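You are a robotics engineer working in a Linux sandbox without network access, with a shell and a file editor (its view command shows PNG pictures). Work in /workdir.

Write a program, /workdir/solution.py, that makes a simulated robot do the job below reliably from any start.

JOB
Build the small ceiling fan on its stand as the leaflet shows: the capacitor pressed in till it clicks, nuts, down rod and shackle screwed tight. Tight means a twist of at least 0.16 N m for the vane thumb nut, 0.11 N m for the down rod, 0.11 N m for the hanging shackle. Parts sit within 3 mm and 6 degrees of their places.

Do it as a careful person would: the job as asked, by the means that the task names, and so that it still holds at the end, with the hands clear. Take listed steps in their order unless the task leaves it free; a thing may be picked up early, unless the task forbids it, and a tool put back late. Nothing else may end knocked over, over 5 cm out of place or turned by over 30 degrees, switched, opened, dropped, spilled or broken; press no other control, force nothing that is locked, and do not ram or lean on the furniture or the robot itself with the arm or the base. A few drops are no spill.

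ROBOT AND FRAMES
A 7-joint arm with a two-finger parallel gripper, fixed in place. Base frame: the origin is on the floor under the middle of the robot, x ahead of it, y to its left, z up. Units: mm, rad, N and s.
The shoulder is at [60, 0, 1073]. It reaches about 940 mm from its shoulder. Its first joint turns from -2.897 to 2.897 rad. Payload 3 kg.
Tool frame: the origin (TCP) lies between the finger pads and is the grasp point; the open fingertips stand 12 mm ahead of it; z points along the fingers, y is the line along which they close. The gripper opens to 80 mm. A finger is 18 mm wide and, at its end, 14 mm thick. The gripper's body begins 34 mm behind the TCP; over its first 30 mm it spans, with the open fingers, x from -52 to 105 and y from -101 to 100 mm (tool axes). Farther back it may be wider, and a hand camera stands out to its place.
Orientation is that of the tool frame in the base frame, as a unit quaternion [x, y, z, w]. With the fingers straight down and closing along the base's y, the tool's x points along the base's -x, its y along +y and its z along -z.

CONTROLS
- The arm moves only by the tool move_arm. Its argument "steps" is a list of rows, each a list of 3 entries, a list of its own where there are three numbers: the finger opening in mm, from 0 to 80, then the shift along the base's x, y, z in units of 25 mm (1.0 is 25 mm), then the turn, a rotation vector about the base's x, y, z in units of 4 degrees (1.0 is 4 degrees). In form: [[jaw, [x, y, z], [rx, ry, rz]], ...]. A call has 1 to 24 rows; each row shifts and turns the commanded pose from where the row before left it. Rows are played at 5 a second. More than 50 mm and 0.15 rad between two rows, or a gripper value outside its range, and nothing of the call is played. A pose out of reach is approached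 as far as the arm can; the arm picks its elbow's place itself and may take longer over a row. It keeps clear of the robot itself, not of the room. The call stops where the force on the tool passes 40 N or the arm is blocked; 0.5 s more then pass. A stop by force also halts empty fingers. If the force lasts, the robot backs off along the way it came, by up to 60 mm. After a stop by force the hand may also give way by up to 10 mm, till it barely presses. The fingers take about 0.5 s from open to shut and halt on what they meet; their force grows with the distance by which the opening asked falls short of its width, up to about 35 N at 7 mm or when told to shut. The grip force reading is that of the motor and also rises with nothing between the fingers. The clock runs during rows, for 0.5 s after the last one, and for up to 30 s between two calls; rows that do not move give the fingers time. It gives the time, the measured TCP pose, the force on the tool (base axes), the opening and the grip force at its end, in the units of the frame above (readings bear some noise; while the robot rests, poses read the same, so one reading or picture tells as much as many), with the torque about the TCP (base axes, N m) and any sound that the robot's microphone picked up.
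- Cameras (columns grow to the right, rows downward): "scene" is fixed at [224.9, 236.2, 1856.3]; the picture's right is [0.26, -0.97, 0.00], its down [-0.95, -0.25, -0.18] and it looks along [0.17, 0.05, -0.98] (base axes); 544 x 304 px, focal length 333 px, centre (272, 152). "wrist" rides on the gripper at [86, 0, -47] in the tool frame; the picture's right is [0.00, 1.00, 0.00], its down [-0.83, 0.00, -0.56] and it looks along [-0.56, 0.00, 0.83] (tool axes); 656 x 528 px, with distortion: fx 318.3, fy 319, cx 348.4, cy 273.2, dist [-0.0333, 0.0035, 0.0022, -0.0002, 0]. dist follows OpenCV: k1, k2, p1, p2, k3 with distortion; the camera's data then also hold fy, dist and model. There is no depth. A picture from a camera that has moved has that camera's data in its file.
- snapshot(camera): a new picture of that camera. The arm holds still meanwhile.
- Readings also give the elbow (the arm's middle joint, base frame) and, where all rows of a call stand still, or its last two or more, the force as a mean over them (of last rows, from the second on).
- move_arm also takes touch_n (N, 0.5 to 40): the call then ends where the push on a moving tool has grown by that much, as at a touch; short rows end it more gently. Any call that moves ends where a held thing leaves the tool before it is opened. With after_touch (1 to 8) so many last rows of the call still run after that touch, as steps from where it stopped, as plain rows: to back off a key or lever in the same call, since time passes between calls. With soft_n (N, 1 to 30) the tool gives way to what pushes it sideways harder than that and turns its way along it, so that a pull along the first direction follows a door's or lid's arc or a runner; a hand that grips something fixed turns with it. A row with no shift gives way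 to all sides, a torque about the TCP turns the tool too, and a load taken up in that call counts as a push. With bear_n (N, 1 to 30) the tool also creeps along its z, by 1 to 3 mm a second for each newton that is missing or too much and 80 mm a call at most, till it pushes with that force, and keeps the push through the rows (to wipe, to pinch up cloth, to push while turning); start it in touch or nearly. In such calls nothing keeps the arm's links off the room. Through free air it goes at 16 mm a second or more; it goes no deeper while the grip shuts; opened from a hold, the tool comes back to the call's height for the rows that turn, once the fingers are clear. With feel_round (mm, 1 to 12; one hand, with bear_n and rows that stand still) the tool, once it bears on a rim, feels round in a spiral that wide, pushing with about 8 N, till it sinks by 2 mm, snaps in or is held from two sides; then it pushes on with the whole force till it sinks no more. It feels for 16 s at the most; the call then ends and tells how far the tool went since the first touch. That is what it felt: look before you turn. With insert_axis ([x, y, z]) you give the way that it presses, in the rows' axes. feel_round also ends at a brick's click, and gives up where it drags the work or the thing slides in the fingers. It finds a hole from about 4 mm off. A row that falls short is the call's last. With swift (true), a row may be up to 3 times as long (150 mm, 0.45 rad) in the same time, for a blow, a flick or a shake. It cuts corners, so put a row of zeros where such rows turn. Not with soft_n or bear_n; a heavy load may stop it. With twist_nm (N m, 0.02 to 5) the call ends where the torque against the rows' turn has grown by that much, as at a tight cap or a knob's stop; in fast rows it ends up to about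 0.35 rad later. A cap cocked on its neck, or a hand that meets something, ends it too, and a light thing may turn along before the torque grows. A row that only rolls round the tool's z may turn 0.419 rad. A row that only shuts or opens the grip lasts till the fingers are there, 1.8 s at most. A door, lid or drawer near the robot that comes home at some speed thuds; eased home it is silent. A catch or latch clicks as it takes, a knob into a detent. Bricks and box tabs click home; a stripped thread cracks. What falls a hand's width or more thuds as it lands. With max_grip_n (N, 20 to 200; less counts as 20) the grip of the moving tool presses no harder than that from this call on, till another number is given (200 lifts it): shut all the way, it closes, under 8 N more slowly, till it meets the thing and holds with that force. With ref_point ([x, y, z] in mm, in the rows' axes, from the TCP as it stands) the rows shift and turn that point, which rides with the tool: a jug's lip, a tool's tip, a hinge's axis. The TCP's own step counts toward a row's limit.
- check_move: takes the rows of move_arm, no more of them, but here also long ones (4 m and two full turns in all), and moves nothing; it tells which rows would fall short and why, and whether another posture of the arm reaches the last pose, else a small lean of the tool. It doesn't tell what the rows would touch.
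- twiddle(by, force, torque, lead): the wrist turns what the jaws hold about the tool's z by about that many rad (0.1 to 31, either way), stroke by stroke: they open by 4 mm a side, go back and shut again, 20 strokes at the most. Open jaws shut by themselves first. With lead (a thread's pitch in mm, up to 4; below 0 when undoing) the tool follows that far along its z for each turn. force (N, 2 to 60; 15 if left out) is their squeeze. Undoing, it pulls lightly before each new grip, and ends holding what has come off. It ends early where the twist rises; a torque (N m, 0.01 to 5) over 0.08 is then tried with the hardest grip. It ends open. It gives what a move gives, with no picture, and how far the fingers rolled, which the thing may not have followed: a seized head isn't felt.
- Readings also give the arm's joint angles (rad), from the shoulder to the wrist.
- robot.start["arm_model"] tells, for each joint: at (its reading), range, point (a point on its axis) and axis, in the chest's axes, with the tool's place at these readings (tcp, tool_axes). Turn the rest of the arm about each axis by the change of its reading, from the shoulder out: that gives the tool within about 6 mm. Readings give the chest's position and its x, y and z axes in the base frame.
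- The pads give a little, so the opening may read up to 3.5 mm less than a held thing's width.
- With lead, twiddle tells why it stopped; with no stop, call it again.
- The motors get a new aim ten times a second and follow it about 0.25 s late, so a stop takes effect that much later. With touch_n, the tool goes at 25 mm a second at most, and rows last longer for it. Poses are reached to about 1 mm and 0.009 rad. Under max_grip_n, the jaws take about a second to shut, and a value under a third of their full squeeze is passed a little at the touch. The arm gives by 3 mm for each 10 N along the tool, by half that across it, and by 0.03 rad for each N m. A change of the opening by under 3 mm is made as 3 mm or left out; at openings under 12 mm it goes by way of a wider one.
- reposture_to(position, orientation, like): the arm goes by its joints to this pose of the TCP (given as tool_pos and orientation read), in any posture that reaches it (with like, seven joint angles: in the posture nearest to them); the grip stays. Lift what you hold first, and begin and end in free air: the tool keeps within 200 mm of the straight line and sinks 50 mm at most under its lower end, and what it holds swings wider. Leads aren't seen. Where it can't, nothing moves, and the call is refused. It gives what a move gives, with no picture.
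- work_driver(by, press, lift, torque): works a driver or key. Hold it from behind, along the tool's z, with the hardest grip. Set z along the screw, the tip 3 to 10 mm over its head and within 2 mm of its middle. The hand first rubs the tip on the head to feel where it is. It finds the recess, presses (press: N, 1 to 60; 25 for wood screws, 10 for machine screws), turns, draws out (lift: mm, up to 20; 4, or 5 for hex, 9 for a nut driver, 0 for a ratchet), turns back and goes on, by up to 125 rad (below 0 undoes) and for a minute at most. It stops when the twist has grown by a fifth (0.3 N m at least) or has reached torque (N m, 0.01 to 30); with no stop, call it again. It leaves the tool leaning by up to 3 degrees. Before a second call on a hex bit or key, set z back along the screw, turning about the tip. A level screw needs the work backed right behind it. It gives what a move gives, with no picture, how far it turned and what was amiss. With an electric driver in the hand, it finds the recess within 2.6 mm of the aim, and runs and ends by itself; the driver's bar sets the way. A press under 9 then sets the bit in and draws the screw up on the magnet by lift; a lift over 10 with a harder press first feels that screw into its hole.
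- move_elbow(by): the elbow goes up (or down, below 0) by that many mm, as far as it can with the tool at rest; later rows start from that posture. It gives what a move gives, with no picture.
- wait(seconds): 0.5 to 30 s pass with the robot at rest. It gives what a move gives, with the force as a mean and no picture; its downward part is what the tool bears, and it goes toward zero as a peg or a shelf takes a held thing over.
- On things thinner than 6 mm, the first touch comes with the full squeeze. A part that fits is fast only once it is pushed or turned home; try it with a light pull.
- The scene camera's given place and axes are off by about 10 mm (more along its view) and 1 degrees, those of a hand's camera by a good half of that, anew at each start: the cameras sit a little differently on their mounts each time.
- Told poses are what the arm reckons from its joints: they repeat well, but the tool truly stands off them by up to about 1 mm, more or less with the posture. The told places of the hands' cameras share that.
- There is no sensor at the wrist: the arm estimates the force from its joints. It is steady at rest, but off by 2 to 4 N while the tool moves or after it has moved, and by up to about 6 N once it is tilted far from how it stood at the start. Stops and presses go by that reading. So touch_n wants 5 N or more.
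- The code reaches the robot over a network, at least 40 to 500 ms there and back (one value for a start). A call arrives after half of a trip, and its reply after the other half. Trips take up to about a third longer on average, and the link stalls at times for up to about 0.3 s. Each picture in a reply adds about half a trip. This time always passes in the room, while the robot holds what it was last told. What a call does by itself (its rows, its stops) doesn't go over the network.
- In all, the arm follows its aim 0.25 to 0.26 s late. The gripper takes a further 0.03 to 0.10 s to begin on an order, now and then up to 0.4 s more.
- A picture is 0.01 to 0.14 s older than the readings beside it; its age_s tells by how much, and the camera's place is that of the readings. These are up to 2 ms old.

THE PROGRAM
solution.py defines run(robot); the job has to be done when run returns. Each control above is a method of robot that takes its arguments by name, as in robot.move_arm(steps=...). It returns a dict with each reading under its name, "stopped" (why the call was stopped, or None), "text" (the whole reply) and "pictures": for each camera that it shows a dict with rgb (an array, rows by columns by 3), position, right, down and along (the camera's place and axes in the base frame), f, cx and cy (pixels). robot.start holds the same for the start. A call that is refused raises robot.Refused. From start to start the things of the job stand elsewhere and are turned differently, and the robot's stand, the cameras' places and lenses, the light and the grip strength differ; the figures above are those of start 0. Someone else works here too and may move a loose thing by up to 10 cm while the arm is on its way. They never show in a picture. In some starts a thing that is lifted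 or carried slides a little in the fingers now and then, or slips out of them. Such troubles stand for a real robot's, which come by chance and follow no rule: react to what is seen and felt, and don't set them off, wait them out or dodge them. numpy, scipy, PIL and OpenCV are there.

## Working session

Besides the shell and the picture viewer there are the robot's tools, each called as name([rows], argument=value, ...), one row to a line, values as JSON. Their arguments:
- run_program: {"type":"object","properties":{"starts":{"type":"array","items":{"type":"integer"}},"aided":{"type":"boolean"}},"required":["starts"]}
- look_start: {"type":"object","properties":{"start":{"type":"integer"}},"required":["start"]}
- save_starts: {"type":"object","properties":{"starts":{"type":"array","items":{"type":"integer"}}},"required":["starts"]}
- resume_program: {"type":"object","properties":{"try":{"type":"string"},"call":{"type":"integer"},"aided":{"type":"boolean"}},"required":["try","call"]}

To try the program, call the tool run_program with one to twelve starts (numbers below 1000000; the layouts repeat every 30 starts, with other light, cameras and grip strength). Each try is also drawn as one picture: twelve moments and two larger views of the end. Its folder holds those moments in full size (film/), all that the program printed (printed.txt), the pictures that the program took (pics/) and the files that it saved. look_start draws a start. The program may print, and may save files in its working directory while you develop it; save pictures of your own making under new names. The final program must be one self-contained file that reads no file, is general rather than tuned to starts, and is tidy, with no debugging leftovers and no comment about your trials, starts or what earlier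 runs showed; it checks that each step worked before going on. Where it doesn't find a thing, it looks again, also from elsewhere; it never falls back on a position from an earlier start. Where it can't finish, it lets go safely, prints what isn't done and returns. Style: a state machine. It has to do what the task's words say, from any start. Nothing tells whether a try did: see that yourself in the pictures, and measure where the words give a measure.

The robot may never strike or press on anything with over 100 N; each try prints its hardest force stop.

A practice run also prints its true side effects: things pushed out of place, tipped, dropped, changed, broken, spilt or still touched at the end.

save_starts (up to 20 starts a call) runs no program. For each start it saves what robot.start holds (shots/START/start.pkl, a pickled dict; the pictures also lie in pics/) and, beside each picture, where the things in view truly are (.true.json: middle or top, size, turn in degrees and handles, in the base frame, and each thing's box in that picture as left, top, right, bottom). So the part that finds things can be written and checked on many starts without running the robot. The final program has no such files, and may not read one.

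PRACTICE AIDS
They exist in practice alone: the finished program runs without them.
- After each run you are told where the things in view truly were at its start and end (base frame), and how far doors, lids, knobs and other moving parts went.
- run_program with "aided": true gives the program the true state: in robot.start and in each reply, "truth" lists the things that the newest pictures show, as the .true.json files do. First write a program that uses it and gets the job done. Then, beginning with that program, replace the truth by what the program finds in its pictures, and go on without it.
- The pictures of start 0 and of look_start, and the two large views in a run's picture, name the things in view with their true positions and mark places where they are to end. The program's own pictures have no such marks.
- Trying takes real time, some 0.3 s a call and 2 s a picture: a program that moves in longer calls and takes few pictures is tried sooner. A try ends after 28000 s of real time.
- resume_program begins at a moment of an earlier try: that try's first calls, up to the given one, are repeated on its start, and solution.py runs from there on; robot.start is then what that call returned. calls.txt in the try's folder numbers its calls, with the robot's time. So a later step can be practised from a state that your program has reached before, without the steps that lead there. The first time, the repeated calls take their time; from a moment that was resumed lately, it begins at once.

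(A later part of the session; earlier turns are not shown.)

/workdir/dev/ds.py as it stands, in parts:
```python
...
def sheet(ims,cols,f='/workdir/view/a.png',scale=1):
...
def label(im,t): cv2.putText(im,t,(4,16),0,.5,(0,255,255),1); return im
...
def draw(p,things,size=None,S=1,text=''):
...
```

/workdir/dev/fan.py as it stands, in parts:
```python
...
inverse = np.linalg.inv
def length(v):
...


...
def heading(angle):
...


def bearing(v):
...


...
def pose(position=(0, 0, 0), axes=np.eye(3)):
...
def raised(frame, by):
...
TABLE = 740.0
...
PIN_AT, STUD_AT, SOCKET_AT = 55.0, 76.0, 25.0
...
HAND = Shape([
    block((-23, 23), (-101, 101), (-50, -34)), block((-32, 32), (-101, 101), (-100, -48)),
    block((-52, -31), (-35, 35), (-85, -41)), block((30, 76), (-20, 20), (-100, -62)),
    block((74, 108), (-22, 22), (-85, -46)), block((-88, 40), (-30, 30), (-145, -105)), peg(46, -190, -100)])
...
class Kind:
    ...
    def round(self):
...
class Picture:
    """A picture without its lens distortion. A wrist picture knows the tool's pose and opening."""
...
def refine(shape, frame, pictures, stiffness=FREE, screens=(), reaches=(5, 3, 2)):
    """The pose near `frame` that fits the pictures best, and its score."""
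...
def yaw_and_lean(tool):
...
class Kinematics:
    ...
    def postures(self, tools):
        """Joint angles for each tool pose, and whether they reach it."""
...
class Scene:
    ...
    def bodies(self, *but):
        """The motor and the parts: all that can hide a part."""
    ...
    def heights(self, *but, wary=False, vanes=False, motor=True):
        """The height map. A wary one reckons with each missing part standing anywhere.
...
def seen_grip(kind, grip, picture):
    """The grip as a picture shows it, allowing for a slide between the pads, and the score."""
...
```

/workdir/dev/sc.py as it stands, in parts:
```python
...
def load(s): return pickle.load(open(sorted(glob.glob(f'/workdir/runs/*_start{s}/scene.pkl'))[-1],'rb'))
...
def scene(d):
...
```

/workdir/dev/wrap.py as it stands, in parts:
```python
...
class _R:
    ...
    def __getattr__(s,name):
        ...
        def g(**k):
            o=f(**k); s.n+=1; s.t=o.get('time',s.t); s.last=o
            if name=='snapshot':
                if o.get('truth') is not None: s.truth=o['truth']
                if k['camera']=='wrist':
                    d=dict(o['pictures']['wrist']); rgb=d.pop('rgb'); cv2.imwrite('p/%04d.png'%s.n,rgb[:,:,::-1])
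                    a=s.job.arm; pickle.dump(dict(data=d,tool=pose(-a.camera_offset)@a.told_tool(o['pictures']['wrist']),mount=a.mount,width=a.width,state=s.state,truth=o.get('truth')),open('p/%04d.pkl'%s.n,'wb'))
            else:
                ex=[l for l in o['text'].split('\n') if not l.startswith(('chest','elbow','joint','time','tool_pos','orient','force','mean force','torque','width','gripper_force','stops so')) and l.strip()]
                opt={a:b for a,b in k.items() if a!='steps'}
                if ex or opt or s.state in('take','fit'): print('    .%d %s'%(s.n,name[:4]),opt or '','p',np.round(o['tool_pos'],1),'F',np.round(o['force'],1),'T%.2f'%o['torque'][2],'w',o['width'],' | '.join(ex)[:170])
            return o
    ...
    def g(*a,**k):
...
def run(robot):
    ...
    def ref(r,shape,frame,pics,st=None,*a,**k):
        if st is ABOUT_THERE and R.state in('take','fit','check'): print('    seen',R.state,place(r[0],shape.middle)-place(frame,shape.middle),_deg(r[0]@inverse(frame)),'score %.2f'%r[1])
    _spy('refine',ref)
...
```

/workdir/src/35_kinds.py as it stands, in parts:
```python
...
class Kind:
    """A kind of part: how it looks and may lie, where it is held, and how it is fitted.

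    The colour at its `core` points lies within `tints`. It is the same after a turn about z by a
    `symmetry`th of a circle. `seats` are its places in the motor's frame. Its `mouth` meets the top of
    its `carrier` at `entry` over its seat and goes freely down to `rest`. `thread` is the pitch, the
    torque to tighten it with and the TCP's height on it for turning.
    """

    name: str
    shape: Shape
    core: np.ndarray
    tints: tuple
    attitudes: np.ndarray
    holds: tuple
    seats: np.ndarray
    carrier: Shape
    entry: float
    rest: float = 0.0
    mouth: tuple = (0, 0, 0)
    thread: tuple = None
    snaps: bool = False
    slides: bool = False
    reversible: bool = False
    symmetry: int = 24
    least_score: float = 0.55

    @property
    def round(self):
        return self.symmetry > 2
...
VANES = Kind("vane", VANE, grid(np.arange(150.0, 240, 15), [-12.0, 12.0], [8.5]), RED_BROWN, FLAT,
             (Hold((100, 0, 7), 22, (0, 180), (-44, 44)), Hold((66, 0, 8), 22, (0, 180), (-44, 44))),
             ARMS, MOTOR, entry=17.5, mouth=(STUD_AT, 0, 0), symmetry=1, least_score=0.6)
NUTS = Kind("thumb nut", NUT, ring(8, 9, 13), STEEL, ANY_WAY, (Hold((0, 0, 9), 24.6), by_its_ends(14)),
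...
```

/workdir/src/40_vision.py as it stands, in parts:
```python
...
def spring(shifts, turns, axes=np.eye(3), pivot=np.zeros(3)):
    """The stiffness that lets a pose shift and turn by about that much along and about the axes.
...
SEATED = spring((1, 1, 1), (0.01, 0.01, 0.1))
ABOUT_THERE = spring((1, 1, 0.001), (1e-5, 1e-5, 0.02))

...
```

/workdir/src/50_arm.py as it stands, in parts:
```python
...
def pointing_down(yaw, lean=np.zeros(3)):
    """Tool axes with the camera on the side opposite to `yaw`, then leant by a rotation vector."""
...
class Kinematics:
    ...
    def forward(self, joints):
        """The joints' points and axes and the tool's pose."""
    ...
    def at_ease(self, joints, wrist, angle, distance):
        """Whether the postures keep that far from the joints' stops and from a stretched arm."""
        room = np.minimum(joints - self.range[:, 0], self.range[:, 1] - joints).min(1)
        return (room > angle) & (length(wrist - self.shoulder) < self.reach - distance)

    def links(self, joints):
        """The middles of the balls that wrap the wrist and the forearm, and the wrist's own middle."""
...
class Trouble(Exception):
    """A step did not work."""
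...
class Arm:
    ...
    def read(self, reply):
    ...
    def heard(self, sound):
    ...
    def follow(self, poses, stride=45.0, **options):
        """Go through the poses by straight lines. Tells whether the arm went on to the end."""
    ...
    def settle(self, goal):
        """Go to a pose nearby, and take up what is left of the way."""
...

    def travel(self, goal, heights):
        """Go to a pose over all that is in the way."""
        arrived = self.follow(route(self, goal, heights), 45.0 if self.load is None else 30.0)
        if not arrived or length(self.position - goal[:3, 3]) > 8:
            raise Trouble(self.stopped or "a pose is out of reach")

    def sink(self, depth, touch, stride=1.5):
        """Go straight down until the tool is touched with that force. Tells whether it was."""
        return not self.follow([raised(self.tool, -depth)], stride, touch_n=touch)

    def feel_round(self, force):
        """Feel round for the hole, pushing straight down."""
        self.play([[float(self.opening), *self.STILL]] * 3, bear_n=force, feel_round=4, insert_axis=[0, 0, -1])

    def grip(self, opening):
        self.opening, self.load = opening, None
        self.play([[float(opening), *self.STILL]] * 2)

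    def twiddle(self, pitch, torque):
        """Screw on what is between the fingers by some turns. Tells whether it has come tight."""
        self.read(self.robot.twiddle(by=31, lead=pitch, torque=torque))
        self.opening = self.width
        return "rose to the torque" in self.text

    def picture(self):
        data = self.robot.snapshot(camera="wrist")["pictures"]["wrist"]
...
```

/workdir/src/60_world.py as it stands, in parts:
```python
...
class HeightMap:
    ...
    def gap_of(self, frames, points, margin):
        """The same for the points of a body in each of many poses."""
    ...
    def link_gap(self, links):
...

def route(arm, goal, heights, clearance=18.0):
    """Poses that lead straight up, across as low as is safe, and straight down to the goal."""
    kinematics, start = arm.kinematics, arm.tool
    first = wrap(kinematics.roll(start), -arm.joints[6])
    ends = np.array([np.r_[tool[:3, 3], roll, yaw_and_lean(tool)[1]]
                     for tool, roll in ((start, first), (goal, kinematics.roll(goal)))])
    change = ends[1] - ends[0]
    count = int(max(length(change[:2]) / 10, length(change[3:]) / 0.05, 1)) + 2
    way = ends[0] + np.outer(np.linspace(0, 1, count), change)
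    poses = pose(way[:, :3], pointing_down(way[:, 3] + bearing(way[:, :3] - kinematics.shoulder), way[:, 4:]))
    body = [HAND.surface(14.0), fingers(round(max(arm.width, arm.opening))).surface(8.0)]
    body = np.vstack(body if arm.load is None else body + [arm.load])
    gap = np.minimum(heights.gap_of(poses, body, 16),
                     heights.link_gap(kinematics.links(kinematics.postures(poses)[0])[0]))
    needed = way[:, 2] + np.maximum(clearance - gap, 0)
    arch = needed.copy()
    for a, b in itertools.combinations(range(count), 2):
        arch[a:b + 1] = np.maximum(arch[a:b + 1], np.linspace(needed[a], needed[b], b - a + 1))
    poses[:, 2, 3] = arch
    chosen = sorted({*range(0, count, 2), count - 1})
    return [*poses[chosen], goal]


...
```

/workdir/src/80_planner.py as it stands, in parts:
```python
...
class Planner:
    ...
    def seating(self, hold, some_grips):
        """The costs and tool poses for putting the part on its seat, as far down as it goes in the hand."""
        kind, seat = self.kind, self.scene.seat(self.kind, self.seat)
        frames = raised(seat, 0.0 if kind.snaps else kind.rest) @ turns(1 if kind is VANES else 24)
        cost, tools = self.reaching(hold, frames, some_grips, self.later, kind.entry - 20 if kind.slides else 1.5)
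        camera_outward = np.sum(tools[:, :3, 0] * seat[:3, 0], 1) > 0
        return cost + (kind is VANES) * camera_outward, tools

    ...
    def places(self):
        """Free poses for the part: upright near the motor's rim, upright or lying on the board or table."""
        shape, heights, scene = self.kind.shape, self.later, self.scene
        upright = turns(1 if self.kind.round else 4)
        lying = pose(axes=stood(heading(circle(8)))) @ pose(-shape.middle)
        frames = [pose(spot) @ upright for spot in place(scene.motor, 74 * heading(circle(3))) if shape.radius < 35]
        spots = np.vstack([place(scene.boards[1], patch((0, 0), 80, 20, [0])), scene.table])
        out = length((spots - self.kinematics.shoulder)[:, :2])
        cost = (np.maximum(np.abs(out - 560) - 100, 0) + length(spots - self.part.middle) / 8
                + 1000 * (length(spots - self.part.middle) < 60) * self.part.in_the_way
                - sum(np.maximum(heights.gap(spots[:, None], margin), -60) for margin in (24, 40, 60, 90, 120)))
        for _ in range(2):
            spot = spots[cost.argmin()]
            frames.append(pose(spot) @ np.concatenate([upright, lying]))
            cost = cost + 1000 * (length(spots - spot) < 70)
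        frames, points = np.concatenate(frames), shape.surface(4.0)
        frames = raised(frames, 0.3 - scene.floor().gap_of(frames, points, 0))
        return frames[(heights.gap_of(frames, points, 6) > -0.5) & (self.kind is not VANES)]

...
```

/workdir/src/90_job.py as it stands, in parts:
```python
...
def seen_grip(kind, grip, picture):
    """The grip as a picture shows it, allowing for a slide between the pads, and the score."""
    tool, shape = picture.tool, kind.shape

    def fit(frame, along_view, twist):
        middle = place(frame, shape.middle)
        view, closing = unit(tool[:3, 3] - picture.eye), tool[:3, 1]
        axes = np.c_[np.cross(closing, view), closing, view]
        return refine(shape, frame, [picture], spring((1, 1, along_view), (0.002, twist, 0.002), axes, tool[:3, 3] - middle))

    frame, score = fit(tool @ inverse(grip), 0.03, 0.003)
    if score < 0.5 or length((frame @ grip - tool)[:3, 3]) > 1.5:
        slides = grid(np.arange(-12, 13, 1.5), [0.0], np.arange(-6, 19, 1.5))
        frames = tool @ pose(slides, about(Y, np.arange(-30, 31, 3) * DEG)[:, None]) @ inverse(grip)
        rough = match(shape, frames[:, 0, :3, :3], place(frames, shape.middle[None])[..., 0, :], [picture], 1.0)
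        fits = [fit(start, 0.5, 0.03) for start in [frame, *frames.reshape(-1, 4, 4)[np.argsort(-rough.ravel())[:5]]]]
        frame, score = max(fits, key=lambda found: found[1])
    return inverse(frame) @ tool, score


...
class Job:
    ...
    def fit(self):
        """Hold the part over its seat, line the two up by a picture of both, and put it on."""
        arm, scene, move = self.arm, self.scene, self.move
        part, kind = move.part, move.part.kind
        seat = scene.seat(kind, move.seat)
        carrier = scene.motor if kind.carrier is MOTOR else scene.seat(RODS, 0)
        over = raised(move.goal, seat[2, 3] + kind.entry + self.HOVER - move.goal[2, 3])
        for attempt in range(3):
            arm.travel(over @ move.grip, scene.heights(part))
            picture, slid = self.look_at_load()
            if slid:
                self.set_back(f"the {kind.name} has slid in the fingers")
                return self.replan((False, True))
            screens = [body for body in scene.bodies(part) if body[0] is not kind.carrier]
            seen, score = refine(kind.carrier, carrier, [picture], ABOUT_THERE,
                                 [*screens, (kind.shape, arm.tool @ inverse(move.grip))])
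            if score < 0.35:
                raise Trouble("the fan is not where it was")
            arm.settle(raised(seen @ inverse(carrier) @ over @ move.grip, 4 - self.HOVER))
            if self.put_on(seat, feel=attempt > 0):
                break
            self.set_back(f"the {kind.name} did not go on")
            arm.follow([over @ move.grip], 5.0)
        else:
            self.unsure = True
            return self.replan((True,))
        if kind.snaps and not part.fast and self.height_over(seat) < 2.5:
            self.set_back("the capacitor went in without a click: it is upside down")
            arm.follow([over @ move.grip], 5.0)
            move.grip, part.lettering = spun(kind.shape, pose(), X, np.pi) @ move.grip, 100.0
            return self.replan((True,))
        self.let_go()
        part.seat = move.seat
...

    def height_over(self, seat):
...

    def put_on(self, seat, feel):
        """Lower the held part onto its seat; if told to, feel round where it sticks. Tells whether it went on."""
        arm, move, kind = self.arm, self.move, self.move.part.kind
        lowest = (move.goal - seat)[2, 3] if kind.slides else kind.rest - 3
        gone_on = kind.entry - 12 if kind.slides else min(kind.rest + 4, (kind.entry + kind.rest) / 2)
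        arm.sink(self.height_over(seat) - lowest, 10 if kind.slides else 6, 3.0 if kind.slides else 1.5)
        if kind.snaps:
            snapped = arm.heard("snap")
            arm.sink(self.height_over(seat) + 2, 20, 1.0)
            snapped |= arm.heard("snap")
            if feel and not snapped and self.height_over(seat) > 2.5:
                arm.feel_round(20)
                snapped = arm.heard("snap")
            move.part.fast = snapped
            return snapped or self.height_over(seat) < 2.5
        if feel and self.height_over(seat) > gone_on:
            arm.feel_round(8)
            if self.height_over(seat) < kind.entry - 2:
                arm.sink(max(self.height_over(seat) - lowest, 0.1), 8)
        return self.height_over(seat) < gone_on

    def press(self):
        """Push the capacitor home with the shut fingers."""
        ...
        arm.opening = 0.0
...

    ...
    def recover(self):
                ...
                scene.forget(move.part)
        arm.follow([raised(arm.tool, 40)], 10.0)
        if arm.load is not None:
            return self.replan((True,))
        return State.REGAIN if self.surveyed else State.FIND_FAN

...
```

```bash
cd /workdir; grep -v "^    \.[0-9]* move  p" runs/017_start27/log.txt | cut -c1-210 | head -150
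```

```text
0 t=0 cpu=0 FIND_FAN 
24 t=59 cpu=8 SURVEY 
38 t=118 cpu=31 DRAW_NEAR 
38 t=118 cpu=32 INSPECT vane [291. 517. 766.] t0
44 t=135 cpu=34 TAKE vane [291. 517. 766.] t0 H0 lean 0/0 cost 0.4 seat 2 let 0
    seen take [0.11 0.29 0.  ] [-0. -0.  0.] score 0.80
    .47 move {'touch_n': 8} p [254.7 479.4 772.2] F [-0.8  0.   2.1] T0.03 w 31.2 
53 t=151 cpu=34 FIT vane [291. 517. 766.] t0
    grip: part moved in hand [-1.12  0.04 -1.08] [-0.1 -1.7 -0.2] score 0.72
    seen fit [-0.39  0.8  -0.  ] [ 0.   0.  -0.9] score 0.74
    .60 move {'touch_n': 6} p [645.6 417.9 837.9] F [0.6 0.6 0.8] T0.08 w 21.0 stopped in row 7: the force on the tool changed by as much as was asked; the commanded pose now lies on the row's line, as far alon
!! the vane did not go on
    grip: part moved in hand [-0.01 -0.02 -0.  ] [-0.1  0.  -0. ] score 0.70
    seen fit [-0.07  0.48 -0.  ] [-0.   0.  -0.4] score 0.70
    .68 move {'touch_n': 6} p [645.7 418.3 824.2] F [ 0.6 -0.9  2.4] T0.04 w 21.0 stopped in row 17: the force on the tool changed by as much as was asked; the commanded pose now lies on the row's line, as far 
70 t=174 cpu=35 CHECK vane [697. 402. 819.] t1
    seen check [ 0.31  0.08 -0.  ] [0.  0.  0.1] score 0.77
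    on fan [-0.7   0.34 -1.03] tilt 0.3
75 t=183 cpu=35 INSPECT vane [231. 577. 766.] t0
83 t=201 cpu=37 TAKE vane [231. 577. 766.] t0 H0 lean 0/0 cost 1.4 seat 0 let 0
    seen take [-0.51  0.25  0.  ] [-0.  -0.   0.1] score 0.86
    .86 move {'touch_n': 8} p [193.3 539.1 772.7] F [ 0.5 -1.2  1.9] T0.13 w 31.0 
92 t=216 cpu=37 FIT vane [231. 577. 766.] t0
    grip: part moved in hand [-0.07 -0.09 -0.18] [-0.2  0.4 -0. ] score 0.89
    seen fit [-0.06 -0.2   0.  ] [-0.  -0.  -0.1] score 0.72
    .100 move {'touch_n': 6} p [478.3 380.8 824.9] F [ 0.  -0.7  0.6] T0.05 w 21.0 stopped in row 16: the force on the tool changed by as much as was asked; the commanded pose now lies on the row's line, as far
102 t=233 cpu=38 CHECK vane [440. 345. 818.] t0
    seen check [-0.2  -0.41 -0.  ] [-0.   0.  -0.1] score 0.80
    on fan [-0.06  0.04 -0.81] tilt 0.4
107 t=243 cpu=38 INSPECT vane [171. 638. 766.] t0
113 t=258 cpu=40 TAKE vane [171. 637. 766.] t0 H0 lean 0/0 cost 0.2 seat 1 let 0
    seen take [0.01 0.4  0.  ] [ 0. -0.  0.] score 0.79
    .116 move {'touch_n': 8} p [133.7 600.4 773.1] F [ 0.3 -0.4  1.2] T0.21 w 31.0 
122 t=274 cpu=40 FIT vane [171. 638. 766.] t0
    grip: part moved in hand [-0.74 -0.06 -0.9 ] [ 0. -0.  0.] score 0.69
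    seen fit [-0.37  0.74  0.  ] [ 0.  -0.   0.1] score 0.73
    .129 move {'touch_n': 6} p [529.5 545.3 824.2] F [-1.5 -1.5  4.1] T0.24 w 21.0 
131 t=289 cpu=40 CHECK vane [518. 598. 818.] t0
    seen check [-0.42  0.27  0.  ] [ 0.  -0.  -0.1] score 0.79
    on fan [ 0.08 -0.14 -0.24] tilt 0.5
135 t=300 cpu=41 INSPECT thumb nut [627. 214. 755.] t0
141 t=314 cpu=43 TAKE thumb nut [627. 214. 755.] t0 H0 lean 0/0 cost 0.0 seat 2 let 0
    seen take [-0.11 -0.    0.  ] [0. 0. 0.] score 0.86
    .144 move {'touch_n': 8} p [626.6 214.3 762.9] F [ 0.3 -1.1  1.4] T0.11 w 34.0 
150 t=327 cpu=43 FIT thumb nut [627. 214. 755.] t0
    grip: part moved in hand [-0.26 -0.11 -0.4 ] [0. 0. 0.] score 0.70
    seen fit [0.35 0.3  0.  ] [-0. -0.  0.] score 0.70
    .157 move {'touch_n': 6} p [624.2 425.2 839.1] F [-0.5  0.7  2.2] T-0.04 w 24.0 stopped in row 8: the force on the tool changed by as much as was asked; the commanded pose now lies on the row's line, as far
159 t=338 cpu=43 TIGHTEN thumb nut [624. 426. 831.] t0
    .161 move {'touch_n': 8} p [624.4 425.1 844.1] F [-0.4 -1.9  1.7] T0.06 w 34.0 
    .166 twid {'by': 31, 'lead': 1.0, 'torque': 0.24} p [624.2 426.2 840.5] F [-0.3 -0.2  0.3] T-0.04 w 37.8 fingers rolled: 18.5 | strokes: 7
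    .167 twid {'by': 31, 'lead': 1.0, 'torque': 0.24} p [624.1 425.2 836.4] F [-0.3  0.6  0.9] T0.06 w 35.7 fingers rolled: 18.85 | strokes: 7
    .168 twid {'by': 31, 'lead': 1.0, 'torque': 0.24} p [624.1 425.7 836.7] F [0.6 0.3 1.2] T0.12 w 35.9 fingers rolled: 0.96 | strokes: 2 | stopped: the twist at the wrist rose to the torque asked for
169 t=500 cpu=43 CHECK thumb nut [624. 426. 831.] t0
    seen check [ 0.15  0.15 -0.  ] [-0.  -0.   0.1] score 0.75
    on fan [ 0.06 -0.2  -0.2 ] tilt 0.5
173 t=510 cpu=44 INSPECT thumb nut [704. 172. 755.] t0
180 t=525 cpu=45 TAKE thumb nut [704. 172. 755.] t0 H0 lean 8/8 cost 0.4 seat 0 let 0
    seen take [0.12 0.01 0.  ] [ 0. -0.  0.] score 0.83
    .183 move {'touch_n': 8} p [702.7 171.4 765.8] F [1.6 0.6 1.7] T0.10 w 32.9 
189 t=539 cpu=45 FIT thumb nut [704. 172. 755.] t0
    grip: part moved in hand [-0.43 -0.18 -0.65] [0.  0.3 0. ] score 0.88
    seen fit [-0.1  -0.17 -0.  ] [-0.   0.  -0.1] score 0.74
    .196 move {'touch_n': 6} p [494.7 395.2 841.7] F [0.1 1.7 1.6] T0.06 w 24.0 stopped in row 8: the force on the tool changed by as much as was asked; the commanded pose now lies on the row's line, as far alo
198 t=552 cpu=46 TIGHTEN thumb nut [495. 397. 831.] t0
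    .200 move {'touch_n': 8} p [495.3 397.1 844.2] F [ 0.2 -0.3  2. ] T0.21 w 34.0 
    .205 twid {'by': 31, 'lead': 1.0, 'torque': 0.24} p [495.4 397.  841.1] F [ 0.8 -1.7  2.5] T0.05 w 35.5 fingers rolled: 18.85 | strokes: 7
    .206 twid {'by': 31, 'lead': 1.0, 'torque': 0.24} p [495.  397.2 839.3] F [0.2 0.4 0.7] T0.01 w 35.5 fingers rolled: 18.85 | strokes: 7
    .207 twid {'by': 31, 'lead': 1.0, 'torque': 0.24} p [495.2 397.6 839.4] F [ 0.3 -0.8  0.4] T-0.06 w 35.5 fingers rolled: 0.209 | strokes: 2 | stopped: the twist at the wrist rose to the torque asked for
208 t=711 cpu=46 CHECK thumb nut [495. 397. 831.] t0
    seen check [-0.58 -0.43 -0.  ] [-0.   0.  -0.2] score 0.77
    on fan [-0.3  -0.   -0.61] tilt 0.1
212 t=721 cpu=47 INSPECT thumb nut [560. 114. 755.] t0
218 t=735 cpu=48 TAKE thumb nut [559. 114. 755.] t0 H0 lean 0/0 cost 0.0 seat 1 let 0
    seen take [0.31 0.19 0.  ] [-0.  0.  0.] score 0.78
    .221 move {'touch_n': 8} p [559.9 113.7 762.6] F [ 0.8 -2.2  1.3] T0.13 w 32.5 
227 t=747 cpu=48 FIT thumb nut [560. 114. 755.] t0
    grip: part moved in hand [-0.44 -0.23 -0.68] [-0.  0.  0.] score 0.75
    seen fit [-0.14  0.35 -0.  ] [-0.  -0.   0.1] score 0.71
    .234 move {'touch_n': 6} p [534.7 521.3 838.4] F [-1.   1.4  2.3] T0.15 w 22.5 stopped in row 8: the force on the tool changed by as much as was asked; the commanded pose now lies on the row's line, as far 
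236 t=761 cpu=48 TIGHTEN thumb nut [535. 522. 831.] t0
    .238 move {'touch_n': 8} p [534.6 522.3 842.5] F [1.4 0.4 0.9] T0.16 w 33.4 
    .243 twid {'by': 31, 'lead': 1.0, 'torque': 0.24} p [534.6 522.2 840.6] F [-0.5  1.5  2.1] T0.16 w 35.7 fingers rolled: 18.5 | strokes: 7
    .244 twid {'by': 31, 'lead': 1.0, 'torque': 0.24} p [534.3 522.3 837.4] F [0.2 1.1 1.3] T0.05 w 35.7 fingers rolled: 18.85 | strokes: 7
    .245 twid {'by': 31, 'lead': 1.0, 'torque': 0.24} p [534.1 522.4 837.3] F [-0.2  0.8  0.6] T0.00 w 35.9 fingers rolled: 0.367 | strokes: 2 | stopped: the twist at the wrist rose to the torque asked for
246 t=919 cpu=49 CHECK thumb nut [535. 522. 831.] t0
    seen check [-0.46  0.15  0.  ] [ 0. -0.  0.] score 0.74
    on fan [0.07 0.14 0.27] tilt 0.3
250 t=929 cpu=50 INSPECT capacitor [609.  77. 758.] t90
257 t=945 cpu=53 TAKE capacitor [609.  77. 758.] t90 H0 lean 10/10 cost 14.1 seat None let 21
    seen take [ 1.02 -0.14 -0.  ] [-0.   0.  -0.1] score 0.78
    .260 move {'touch_n': 8} p [598.9  78.1 767. ] F [0.1 0.2 1.4] T0.14 w 28.8 
266 t=960 cpu=53 SET_ASIDE capacitor [610.  77. 758.] t90
    .268 move {'touch_n': 5} p [493.9 189.8 759.3] F [ 1.4 -0.2  2.5] T0.05 w 18.4 stopped in row 13: the force on the tool changed by as much as was asked; the commanded pose now lies on the row's line, as far
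270 t=972 cpu=54 INSPECT capacitor [486. 197. 750.] t90
276 t=986 cpu=56 TAKE capacitor [488. 199. 750.] t90 H0 lean 34/56 cost 7.5 seat None let 22
    seen take [-0.04 -0.32  0.  ] [0.  0.  0.3] score 0.80
    .280 move {'touch_n': 8} p [497.1 188.1 756.9] F [ 1.  -0.5  1.9] T0.15 w 28.5 
286 t=1004 cpu=56 SET_ASIDE capacitor [488. 198. 750.] t90
    .289 move {'touch_n': 5} p [571.1 369.1 845. ] F [ 0.4 -1.4  0.2] T0.09 w 18.6 stopped in row 14: the force on the tool changed by as much as was asked; the commanded pose now lies on the row's line, as far
291 t=1017 cpu=57 INSPECT capacitor [567. 376. 830.] t0
297 t=1031 cpu=58 TAKE capacitor [566. 375. 829.] t0 H0 lean 0/0 cost 0.0 seat 0 let 40
    seen take [-0.24 -0.04 -0.  ] [0.  0.  0.1] score 0.72
    .300 move {'touch_n': 8} p [565.6 375.6 843. ] F [-0.8  0.5  0.7] T0.15 w 28.6 
306 t=1042 cpu=58 FIT capacitor [566. 375. 829.] t0
    grip: part moved in hand [-0.45 -0.11 -0.68] [-0.  -0.9 -0. ] score 0.77
    seen fit [ 0.29  0.53 -0.  ] [-0.  -0.   0.1] score 0.72
    .313 move {'touch_n': 6} p [569.2 465.1 849.2] F [-0.6  0.2  4.2] T0.13 w 18.9 
    .314 move {'touch_n': 20} p [569.2 465.  846.2] F [-2.2 -3.8 16. ] T0.14 w 18.9 
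!! the capacitor did not go on
    grip: part moved in hand [ 0.   -0.02  0.  ] [ 0.  -0.4 -0. ] score 0.81
    seen fit [0.13 0.43 0.  ] [ 0.  -0.   0.1] score 0.70
    .322 move {'touch_n': 6} p [569.  465.2 849.1] F [2.1 2.4 4.4] T0.11 w 18.9 
    .323 move {'touch_n': 20} p [568.9 465.  846. ] F [-2.1 -1.9 15.2] T0.10 w 18.9 
!! the capacitor went in without a click: it is upside down
324 t=1064 cpu=59 SET_ASIDE capacitor [566. 375. 829.] t0
    .326 move {'touch_n': 5} p [566.4 375.6 843.3] F [0.7 1.  2.8] T0.26 w 18.9 stopped in row 14: the force on the tool changed by as much as was asked; the commanded pose now lies on the row's line, as far al
328 t=1072 cpu=61 INSPECT capacitor [567. 376. 830.] t179
334 t=1085 cpu=63 TAKE capacitor [566. 376. 830.] t180 H0 lean 48/42 cost 16.0 seat None let 83
    seen take [-0.16  0.27 -0.  ] [ 0. -0. -0.] score 0.79
    .337 move {'touch_n': 8} p [568.3 368.2 828.9] F [0.7 0.  1.2] T0.34 w 28.9 
343 t=1099 cpu=63 SET_ASIDE capacitor [566. 376. 830.] t180
    .346 move {'touch_n': 5} p [ -5.8 653.  758.4] F [ 1.4 -0.1  0.1] T-0.06 w 18.8 stopped in row 12: the force on the tool changed by as much as was asked; the commanded pose now lies on the row's line, as fa
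348 t=1113 cpu=64 INSPECT capacitor [ -5. 653. 750.] t90
354 t=1127 cpu=66 TAKE capacitor [ -5. 653. 750.] t90 H0 lean 42/48 cost 7.2 seat None let 76
    seen take [-0.82  0.23  0.  ] [-0.  -0.  -0.1] score 0.76
    .357 move {'touch_n': 8} p [-21.3 653.3 756.5] F [0.3 2.8 2.5] T-0.02 w 28.6 
363 t=1141 cpu=66 SET_ASIDE capacitor [ -6. 654. 750.] t90
    .366 move {'touch_n': 5} p [566.8 367.2 845.2] F [ 0.4 -1.1  1.7] T0.11 w 18.8 stopped in row 14: the force on the tool changed by as much as was asked; the commanded pose now lies on the row's line, as far
368 t=1157 cpu=67 INSPECT capacitor [567. 374. 831.] t1
!! inspect: a pose is out of reach
369 t=1158 cpu=67 RECOVER 
370 t=1160 cpu=67 REGAIN 
!! regain: a pose is out of reach
371 t=1161 cpu=67 RECOVER 
372 t=1162 cpu=67 REGAIN 
!! regain: a pose is out of reach
373 t=1163 cpu=67 RECOVER 
374 t=1164 cpu=67 REGAIN 
!! regain: a pose is out of reach
375 t=1165 cpu=67 RECOVER 
376 t=1166 cpu=67 REGAIN 
!! regain: a pose is out of reach
377 t=1167 cpu=67 RECOVER 
378 t=1168 cpu=67 REGAIN 
!! regain: a pose is out of reach
379 t=1170 cpu=67 RECOVER 
380 t=1171 cpu=67 REGAIN 
!! regain: a pose is out of reach
381 t=1172 cpu=67 RECOVER 
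```

```bash
cd /workdir; grep -n -A12 "^368 " runs/017_start27/log.txt | cut -c1-330; sed -n '360,372p' runs/017_start27/calls.txt; cat > dev/st.py <<'EOF'
import pickle,glob,cv2,numpy as np,fan as F,ds
class U(pickle.Unpickler):
    def persistent_load(s,p):
        K={k.name:k for k in F.LEAFLET_ORDER}
        if p in('robot','none'): return None
        return K[p[1]].holds[p[2]] if p[0]=='hold' else K[p[1]] if p[0]=='kind' else getattr(F,p[1])
def job(run,n):
    f=sorted(g for g in glob.glob(f'/workdir/runs/{run}/s/*.pkl') if int(g.split('/')[-1][:4])<=n)
    k=[g for g in f if g.split('/')[-1][:4]==f[-1].split('/')[-1][:4]]; k=[g for g in k if 'choose' not in g] or k
    return U(open(k[-1],'rb')).load()[0]
def pic(run,n):
    d=pickle.load(open(f'/workdir/runs/{run}/p/{n:04d}.pkl','rb')); d['data']['rgb']=cv2.imread(f'/workdir/runs/{run}/p/{n:04d}.png')[:,:,::-1]
    p=F.Picture(d['data'],d['tool']@d['mount'],d['tool'],d['width']); p.info=d; return p
def nums(run): return [int(g.split('/')[-1][:4]) for g in sorted(glob.glob(f'/workdir/runs/{run}/p/*.pkl'))]
EOF
cd dev; python - <<'EOF'
import st,fan as F,numpy as np
for n in (334,343,348,354,363,368,369,370,372):
    j=st.job('017_start27',n); a=j.arm; y,l=F.yaw_and_lean(a.tool)
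    print(n,a.position,a.joints,'pred',a.kinematics.postures(a.tool[None])[0][0],'lean %.0f'%np.degrees(F.length(l)))
print(a.kinematics.range.T)
EOF
```

```text
270:368 t=1157 cpu=67 INSPECT capacitor [567. 374. 831.] t1
271-    .369 move  p [563.2 366.7 881.9] F [-0.1 -1.2  0.8] T0.24 w 28.6 out of reach, approached as far as the arm can: row 2 (row 2: joint 5, 6 at its end (1 is at the shoulder); short by 14.0 mm and 0.105 rad)
272-!! inspect: a pose is out of reach
273-369 t=1158 cpu=67 RECOVER 
274-    .370 move  p [561.4 367.5 904.8] F [0.4 0.  1.8] T0.08 w 28.6 out of reach, approached as far as the arm can: row 4 (row 4: joint 5, 6 at its end (1 is at the shoulder); short by 9.0 mm and 0.017 rad)
275-370 t=1160 cpu=67 REGAIN 
276-    .371 move  p [559.6 366.9 925.8] F [ 0.9 -0.7  0.8] T0.20 w 28.6 out of reach, approached as far as the arm can: row 1 (row 1: joint 5, 6 at its end (1 is at the shoulder); short by 23.0 mm and 0.017 rad)
277-!! regain: a pose is out of reach
278-371 t=1161 cpu=67 RECOVER 
279-    .372 move  p [558.  367.5 941.3] F [ 0.4 -0.4  0.6] T0.07 w 28.6 out of reach, approached as far as the arm can: row 3 (row 3: joint 5, 6 at its end (1 is at the shoulder); short by 9.0 mm and 0.017 rad)
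280-372 t=1162 cpu=67 REGAIN 
281-    .373 move  p [557.  367.1 953.7] F [-0.4 -1.4  1. ] T0.10 w 28.6 out of reach, approached as far as the arm can: row 1 (row 1: joint 5, 6 at its end (1 is at the shoulder); short by 22.0 mm and 0.0 rad)
282-!! regain: a pose is out of reach
360 1138.0 s move_arm
361 1138.8 s move_arm
362 1140.0 s move_arm
363 1141.2 s move_arm
364 1146.7 s move_arm
365 1149.5 s move_arm
366 1153.0 s move_arm
367 1154.9 s move_arm
368 1156.9 s move_arm
369 1158.4 s move_arm
370 1160.0 s move_arm
371 1161.0 s move_arm
372 1162.2 s move_arm
334 [575.9 376.4 934.8] [-0.31  0.78  1.09  1.8  -0.67  1.04 -0.55] pred [ 0.61  0.43  0.    1.84  0.14  0.9  -1.04] lean 6
343 [567.3 367.7 849.3] [-0.68  1.32  1.19  2.04 -0.69  0.48 -1.09] pred [ 0.48  0.56  0.    1.97  1.28  0.84 -2.31] lean 48
348 [ -5.7 652.3 787.9] [0.86 1.02 0.77 1.73 0.13 0.72 1.28] pred [1.52 0.81 0.   1.67 0.95 0.98 0.84] lean 42
354 [  1.1 660.6 855.1] [ 0.84  0.94  0.96  1.7  -0.78  0.97 -0.51] pred [ 1.64  0.63  0.    1.74  0.16  0.8  -1.05] lean 7
363 [-19.7 653.7 776.6] [ 1.4   1.03  0.62  1.47 -1.25  1.42 -0.64] pred [ 1.85  0.91  0.    1.5  -0.78  1.13 -0.79] lean 42
368 [565.3 366.8 859.7] [-0.2   1.07  0.77  1.48 -2.84 -0.57  1.51] pred [ 0.52  0.49  0.    2.06  1.49  0.69 -2.31] lean 48
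369 [563.2 366.7 881.9] [-0.21  1.02  0.78  1.51 -2.81 -0.57  1.51] pred [ 0.53  0.43  0.    2.08  1.47  0.69 -2.28] lean 48
370 [561.4 367.5 904.8] [-0.24  0.97  0.83  1.54 -2.85 -0.57  1.58] pred [ 0.53  0.38  0.    2.11  1.45  0.68 -2.24] lean 49
372 [558.  367.5 941.3] [-0.25  0.88  0.84  1.58 -2.81 -0.58  1.6 ] pred [ 0.54  0.3   0.    2.14  1.41  0.67 -2.17] lean 49
[[-2.86 -1.73 -2.86  0.1  -2.86 -0.58 -3.65]
 [ 2.86  1.73  2.86  3.04  2.86  3.12  2.08]]
```

```bash
cd /workdir/dev; cat > t20.py <<'EOF'
import st,ds,fan as F,numpy as np,glob,sys
run='017_start27'
print([(int(g.split('/')[-1][:4]),round(float(st.U(open(g,'rb')).load()[0].arm.joints[2]),2)) for g in sorted(glob.glob(f'/workdir/runs/{run}/s/*.pkl')) if 'choose' not in g][:56])
N=st.nums(run); ims=[]
for n in [n for n in N if st.pic(run,n).info['state']=='fit']:
    p=st.pic(run,n); j=st.job(run,n); m=j.move; k=m.part.kind
    g,s=F.seen_grip(k,m.grip,p); f=p.tool@F.inverse(g)
    seen,s2=F.refine(F.MOTOR,j.scene.motor,[p],F.ABOUT_THERE,[b for b in j.scene.bodies(m.part) if b[0] is not F.MOTOR]+[(k.shape,f)])
    p.screens.append((k.shape,f)); a=ds.draw(p,[(F.MOTOR,seen)],S=2.5); p.screens.pop(); b=ds.draw(p,[(k.shape,f)],S=2.5)
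    d=np.abs(b.astype(int)-ds.draw(p,[],S=2.5)).sum(2)>60; a[d]=(255,255,0)
    ims.append(ds.label(np.ascontiguousarray(a[450:1050,570:1170]),str(n))); print(n,k.name)
ds.sheet([ims[i] for i in (0,2,4,7)],2)
EOF
OMP_NUM_THREADS=1 python t20.py
```

```text
[(0, 0.0), (24, -0.06), (38, 0.51), (38, 0.51), (44, 0.51), (53, 0.17), (70, -0.06), (75, 0.25), (83, 0.6), (92, 0.63), (102, 0.09), (107, -0.14), (113, 0.34), (122, 0.01), (131, 0.13), (135, 0.15), (141, 0.12), (150, -0.03), (159, 0.12), (169, 0.34), (173, 0.41), (180, 0.38), (189, 0.21), (198, 0.5), (208, 0.13), (212, 0.19), (218, 0.28), (227, 0.15), (236, 0.29), (246, 0.32), (250, 0.47), (257, 0.39), (266, -0.01), (270, 0.74), (276, 1.09), (286, 0.69), (291, 1.28), (297, 1.09), (306, 0.93), (324, 0.88), (328, 0.94), (334, 1.09), (343, 1.19), (348, 0.77), (354, 0.96), (363, 0.62), (368, 0.77), (369, 0.78), (370, 0.83), (371, 0.84), (372, 0.84), (373, 0.88), (374, 0.89), (375, 0.94), (376, 0.95), (377, 0.95)]
55 vane
63 vane
95 vane
124 vane
152 thumb nut
191 thumb nut
229 thumb nut
308 capacitor
317 capacitor
```

View /workdir/view/a.png

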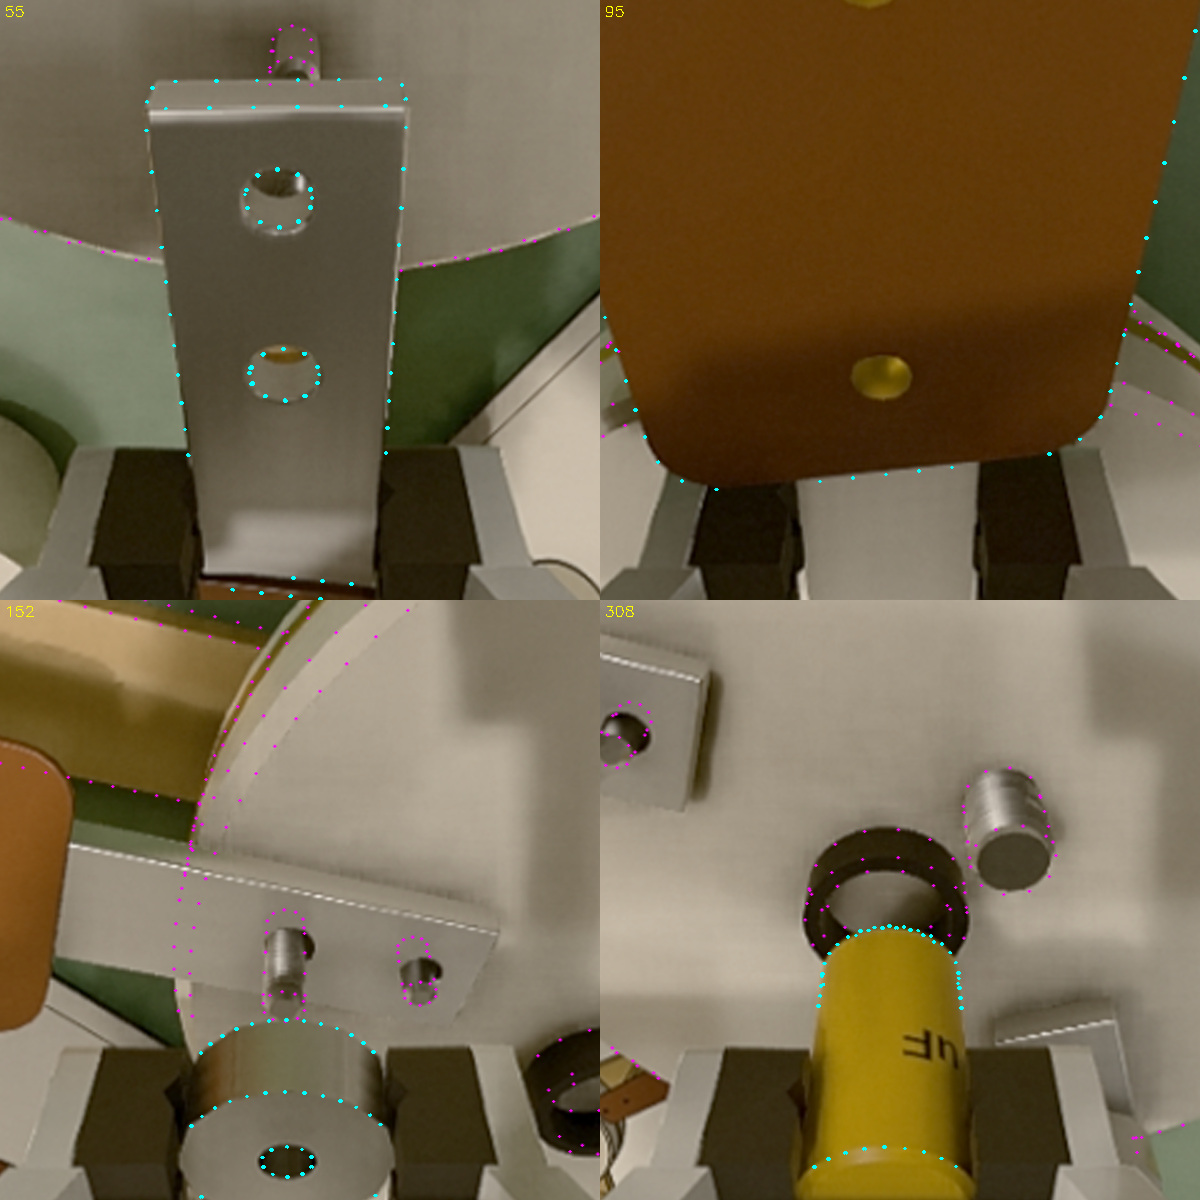

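```bash
cd /workdir; cat > dev/ed.py <<'EOF'
def sub(f,a,b,n=1):
    f='/workdir/src/'+f; s=open(f).read(); assert s.count(a)>=1,(f,a); open(f,'w').write(s.replace(a,b,n))
def between(f,a,b,new):
    f='/workdir/src/'+f; s=open(f).read(); i=s.index(a); j=s.index(b,i); open(f,'w').write(s[:i]+new+s[j:])
EOF
PYTHONPATH=dev python - <<'EOF'
from ed import *
between('60_world.py','def route(','    body = [HAND','''def route(arm, goal, heights, clearance=18.0):
    """Poses that lead straight up, across as low as is safe, and straight down to the goal.

    On the way across, the joints turn evenly, so that none of them meets its stop.
    """
    kinematics, ends = arm.kinematics, np.array([arm.tool, goal])
    last = kinematics.postures(goal[None])[0][0]
    count = int(max(length((goal - arm.tool)[:2, 3]) / 10, np.abs(last - arm.joints).max() / 0.05, 1)) + 2
    shares = np.linspace(0, 1, count)[:, None]
    joints = arm.joints + shares * (last - arm.joints)
    poses = kinematics.forward(joints)[2]
    misses = (ends - poses[[0, -1]])[:, :3, 3]
    poses[:, :3, 3] += misses[0] + shares * (misses[1] - misses[0])
    poses[[0, -1]] = ends
''')
between('60_world.py','    gap = np.minimum(heights.gap_of(poses','    for a, b in itertools','''    gap = np.minimum(heights.gap_of(poses, body, 16), heights.link_gap(kinematics.links(joints)[0]))
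    arch = np.maximum(poses[:, 2, 3] + clearance - gap, np.linspace(*ends[:, 2, 3], count))
    needed = arch.copy()
''')
sub('50_arm.py','''        room = np.minimum(joints - self.range[:, 0], self.range[:, 1] - joints).min(1)
''','''        room = np.minimum(joints - self.range[:, 0], self.range[:, 1] - joints).min(1)
        room = np.minimum(room, joints[:, 5] - 0.1)
''')
sub('50_arm.py','''far from the joints' stops and from a stretched arm."""''','''far from the joints' stops, a straight wrist and a stretched arm."""''')
between('50_arm.py','    def travel(self','    def sink(','''    def travel(self, goal, heights):
        """Go to a pose over all that is in the way. The elbow is kept up."""
        self.raise_elbow()
        way, stride = route(self, goal, heights), 45.0 if self.load is None else 30.0
        arrived = self.follow(way, stride)
        if not arrived or length(self.position - goal[:3, 3]) > 8:
            raise Trouble(self.stopped or "a pose is out of reach")
        self.raise_elbow()

    def raise_elbow(self):
        if abs(self.joints[2]) > 0.3:
            self.read(self.robot.move_elbow(by=300))

    def unwind(self, height):
        """If a joint is near its stop, take an easy posture high over the table."""
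        kinematics = self.kinematics
        if not kinematics.at_ease(self.joints[None], kinematics.shoulder, 0.1, 0)[0]:
            facing = bearing(self.position - kinematics.shoulder)
            self.follow([raised(self.tool, max(height - self.position[2], 0))])
            tool = pose(kinematics.shoulder * (1, 1, 0) + 480 * heading(facing) + height * Z, pointing_down(facing))
            self.read(self.robot.reposture_to(
                position=tool[:3, 3].tolist(), orientation=Rotation.from_matrix(tool[:3, :3]).as_quat().tolist(),
                like=kinematics.postures(tool[None])[0][0].tolist()))

''')
sub('90_job.py','''        arm.follow([raised(arm.tool, 40)], 10.0)
        if arm.load''','''        arm.follow([raised(arm.tool, 40)], 10.0)
        arm.unwind(TABLE + 450)
        if arm.load''')
sub('90_job.py','length((frame @ grip - tool)[:3, 3]) > 1.5','length((frame @ grip - tool)[:3, 3]) > 2.2')
sub('90_job.py','''            arm.travel(over @ move.grip, scene.heights(part))
            picture''','''            arm.travel(over @ move.grip @ pose(kind.peek * Y), scene.heights(part))
            picture''')
sub('90_job.py','''            arm.settle(raised(seen @ inverse(carrier) @ over @ move.grip, 4 - self.HOVER))
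''','''            aim = seen @ inverse(carrier) @ over @ move.grip
            arm.follow([aim] if kind.peek else [], 10.0)
            arm.settle(raised(aim, 4 - self.HOVER))
''')
sub('90_job.py','[picture], ABOUT_THERE,\n','[picture], NEARLY_THERE,\n')
sub('40_vision.py','ABOUT_THERE =','NEARLY_THERE = spring((1, 1, 0.001), (1e-5, 1e-5, 0.0005))\nABOUT_THERE =')
sub('35_kinds.py','''    snaps: bool''','''    peek: float = 0.0
    snaps: bool''')
sub('35_kinds.py','mouth=(STUD_AT, 0, 0), ','peek=22, ')
sub('35_kinds.py','''    mouth: tuple = (0, 0, 0)
''','')
sub('35_kinds.py','''Its `mouth` meets the top of
    its `carrier` at `entry` over its seat and goes freely down to `rest`. `thread` is the pitch, the
    torque to tighten it with and the TCP's height on it for turning.''','''It meets the top of its
    `carrier` at `entry` over its seat and goes freely down to `rest`. It is held `peek` to one side
    to let the camera see the carrier. `thread` is the pitch, the torque to tighten it with and the
    TCP's height on it for turning.''')
between('90_job.py','    def put_on(','    def press(','''    def put_on(self, seat, feel):
        """Lower the held part onto its seat; if told to, feel round where it sticks. Tells whether it went on."""
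        arm, move, kind = self.arm, self.move, self.move.part.kind
        if kind.snaps:
            arm.sink(self.height_over(seat) + 9, 24, 1.0)
            move.part.fast = arm.heard("snap")
            if feel and not move.part.fast and self.height_over(seat) > 2:
                arm.feel_round(28)
                move.part.fast = arm.heard("snap")
            return move.part.fast or self.height_over(seat) < 2
        lowest = (move.goal - seat)[2, 3] if kind.slides else kind.rest - 4
        gone_on = kind.entry - 12 if kind.slides else min(kind.rest + 4, (kind.entry + kind.rest) / 2)
        arm.sink(self.height_over(seat) - lowest, 10 if kind.slides else 6, 3.0 if kind.slides else 1.5)
        if feel and self.height_over(seat) > gone_on:
            arm.feel_round(8)
            if lowest < self.height_over(seat) < kind.entry - 2:
                arm.sink(self.height_over(seat) - lowest, 8)
        return self.height_over(seat) < gone_on

''')
sub('90_job.py',' and not part.fast and self.height_over(seat) < 2.5:',' and not part.fast:')
sub('80_planner.py','cost + (kind is VANES) * camera_outward','cost + 3 * (kind is VANES) * camera_outward')
sub('80_planner.py','length(spots - self.part.middle) / 8','length(spots - self.part.middle) / 3')
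EOF
sed -i "s/if st is ABOUT_THERE and/if (st is ABOUT_THERE or st is NEARLY_THERE) and/; s/if ex or opt or s.state in('take','fit'):/if ex or opt:/; s/,'w',o\['width'\],/,'w',o['width'],'j3 %.2f'%o['joint angles'][2],/; s/' | '.join(ex)\[:170\]/' | '.join(l.split('; the commanded')[0].replace('the force on the tool changed by as much as was asked','touch').replace('the twist at the wrist rose to the torque asked for','TIGHT') for l in ex)[:200]/" dev/wrap.py
python build.py dev/wrap.py; echo /workdir/runs/017_start27/s/0246_check.pkl > dev/resume.txt; ls runs/017_start27/s | grep 024
```

```text
0024_survey.pkl
0246_check.pkl
```

resume_program(try="017_start27", call=246, aided=true)

```text
start 27: the program ran to its end; ended at 2233 s after 576 calls; force stops 0; side effects: none; picture: runs/018_start27/film.png
truly, at the start (base frame, mm): fan motor middle [525.0, 424.0, 785.0], turned -47.0 degrees; fan vane middle [171.0, 638.0, 766.0], turned 45.0 degrees; fan vane middle [231.0, 578.0, 766.0], turned 45.0 degrees; fan vane middle [291.0, 518.0, 766.0], turned 45.0 degrees; motor canopy middle [732.0, 271.0, 780.0], turned -141.0 degrees; rod sleeve middle [635.0, 156.0, 763.0], turned 77.0 degrees; ceiling canopy middle [659.0, 4.0, 772.0], turned -152.0 degrees; vane thumb nut middle [560.0, 115.0, 755.0], turned -17.0 degrees; vane thumb nut middle [704.0, 173.0, 755.0], turned -59.0 degrees; vane thumb nut middle [627.0, 214.0, 755.0], turned -45.0 degrees; capacitor middle [609.0, 78.0, 758.0], turned 84.0 degrees; down rod middle [800.0, 126.0, 832.0], turned -45.0 degrees; hanging shackle middle [759.0, 51.0, 761.0], turned -95.0 degrees; parts board middle [680.0, 126.0, 750.0], turned -45.0 degrees
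truly, at the end (base frame, mm): fan motor middle [524.0, 424.0, 785.0], turned -47.0 degrees; fan vane middle [517.0, 598.0, 818.0], turned 103.0 degrees; fan vane middle [438.0, 344.0, 818.0], turned -137.0 degrees; fan vane middle [696.0, 401.0, 818.0], turned -18.0 degrees; motor canopy middle [551.0, 448.0, 846.0], turned -99.0 degrees; rod sleeve middle [551.0, 448.0, 895.0], turned 128.0 degrees; ceiling canopy middle [659.0, 4.0, 772.0], turned -152.0 degrees; vane thumb nut middle [534.0, 523.0, 825.0], turned -37.0 degrees; vane thumb nut middle [495.0, 397.0, 825.0], turned -41.0 degrees; vane thumb nut middle [623.0, 426.0, 825.0], turned -26.0 degrees; down rod middle [551.0, 448.0, 897.0], turned -7.0 degrees; hanging shackle middle [759.0, 51.0, 761.0], turned -95.0 degrees
truly, parts that move: cream welcome box right inner wall turns from 90 (shut) to 0 (open) degrees: 0 at the start, 0 to 0 on the way, 0 at the end; cream welcome box right front ear turns from 90 (shut) to 0 (open) degrees: -0 at the start, -0 to -0 on the way, -0 at the end
END setbacks 27 calls 822 cpu 120 MB 224 done 9
```

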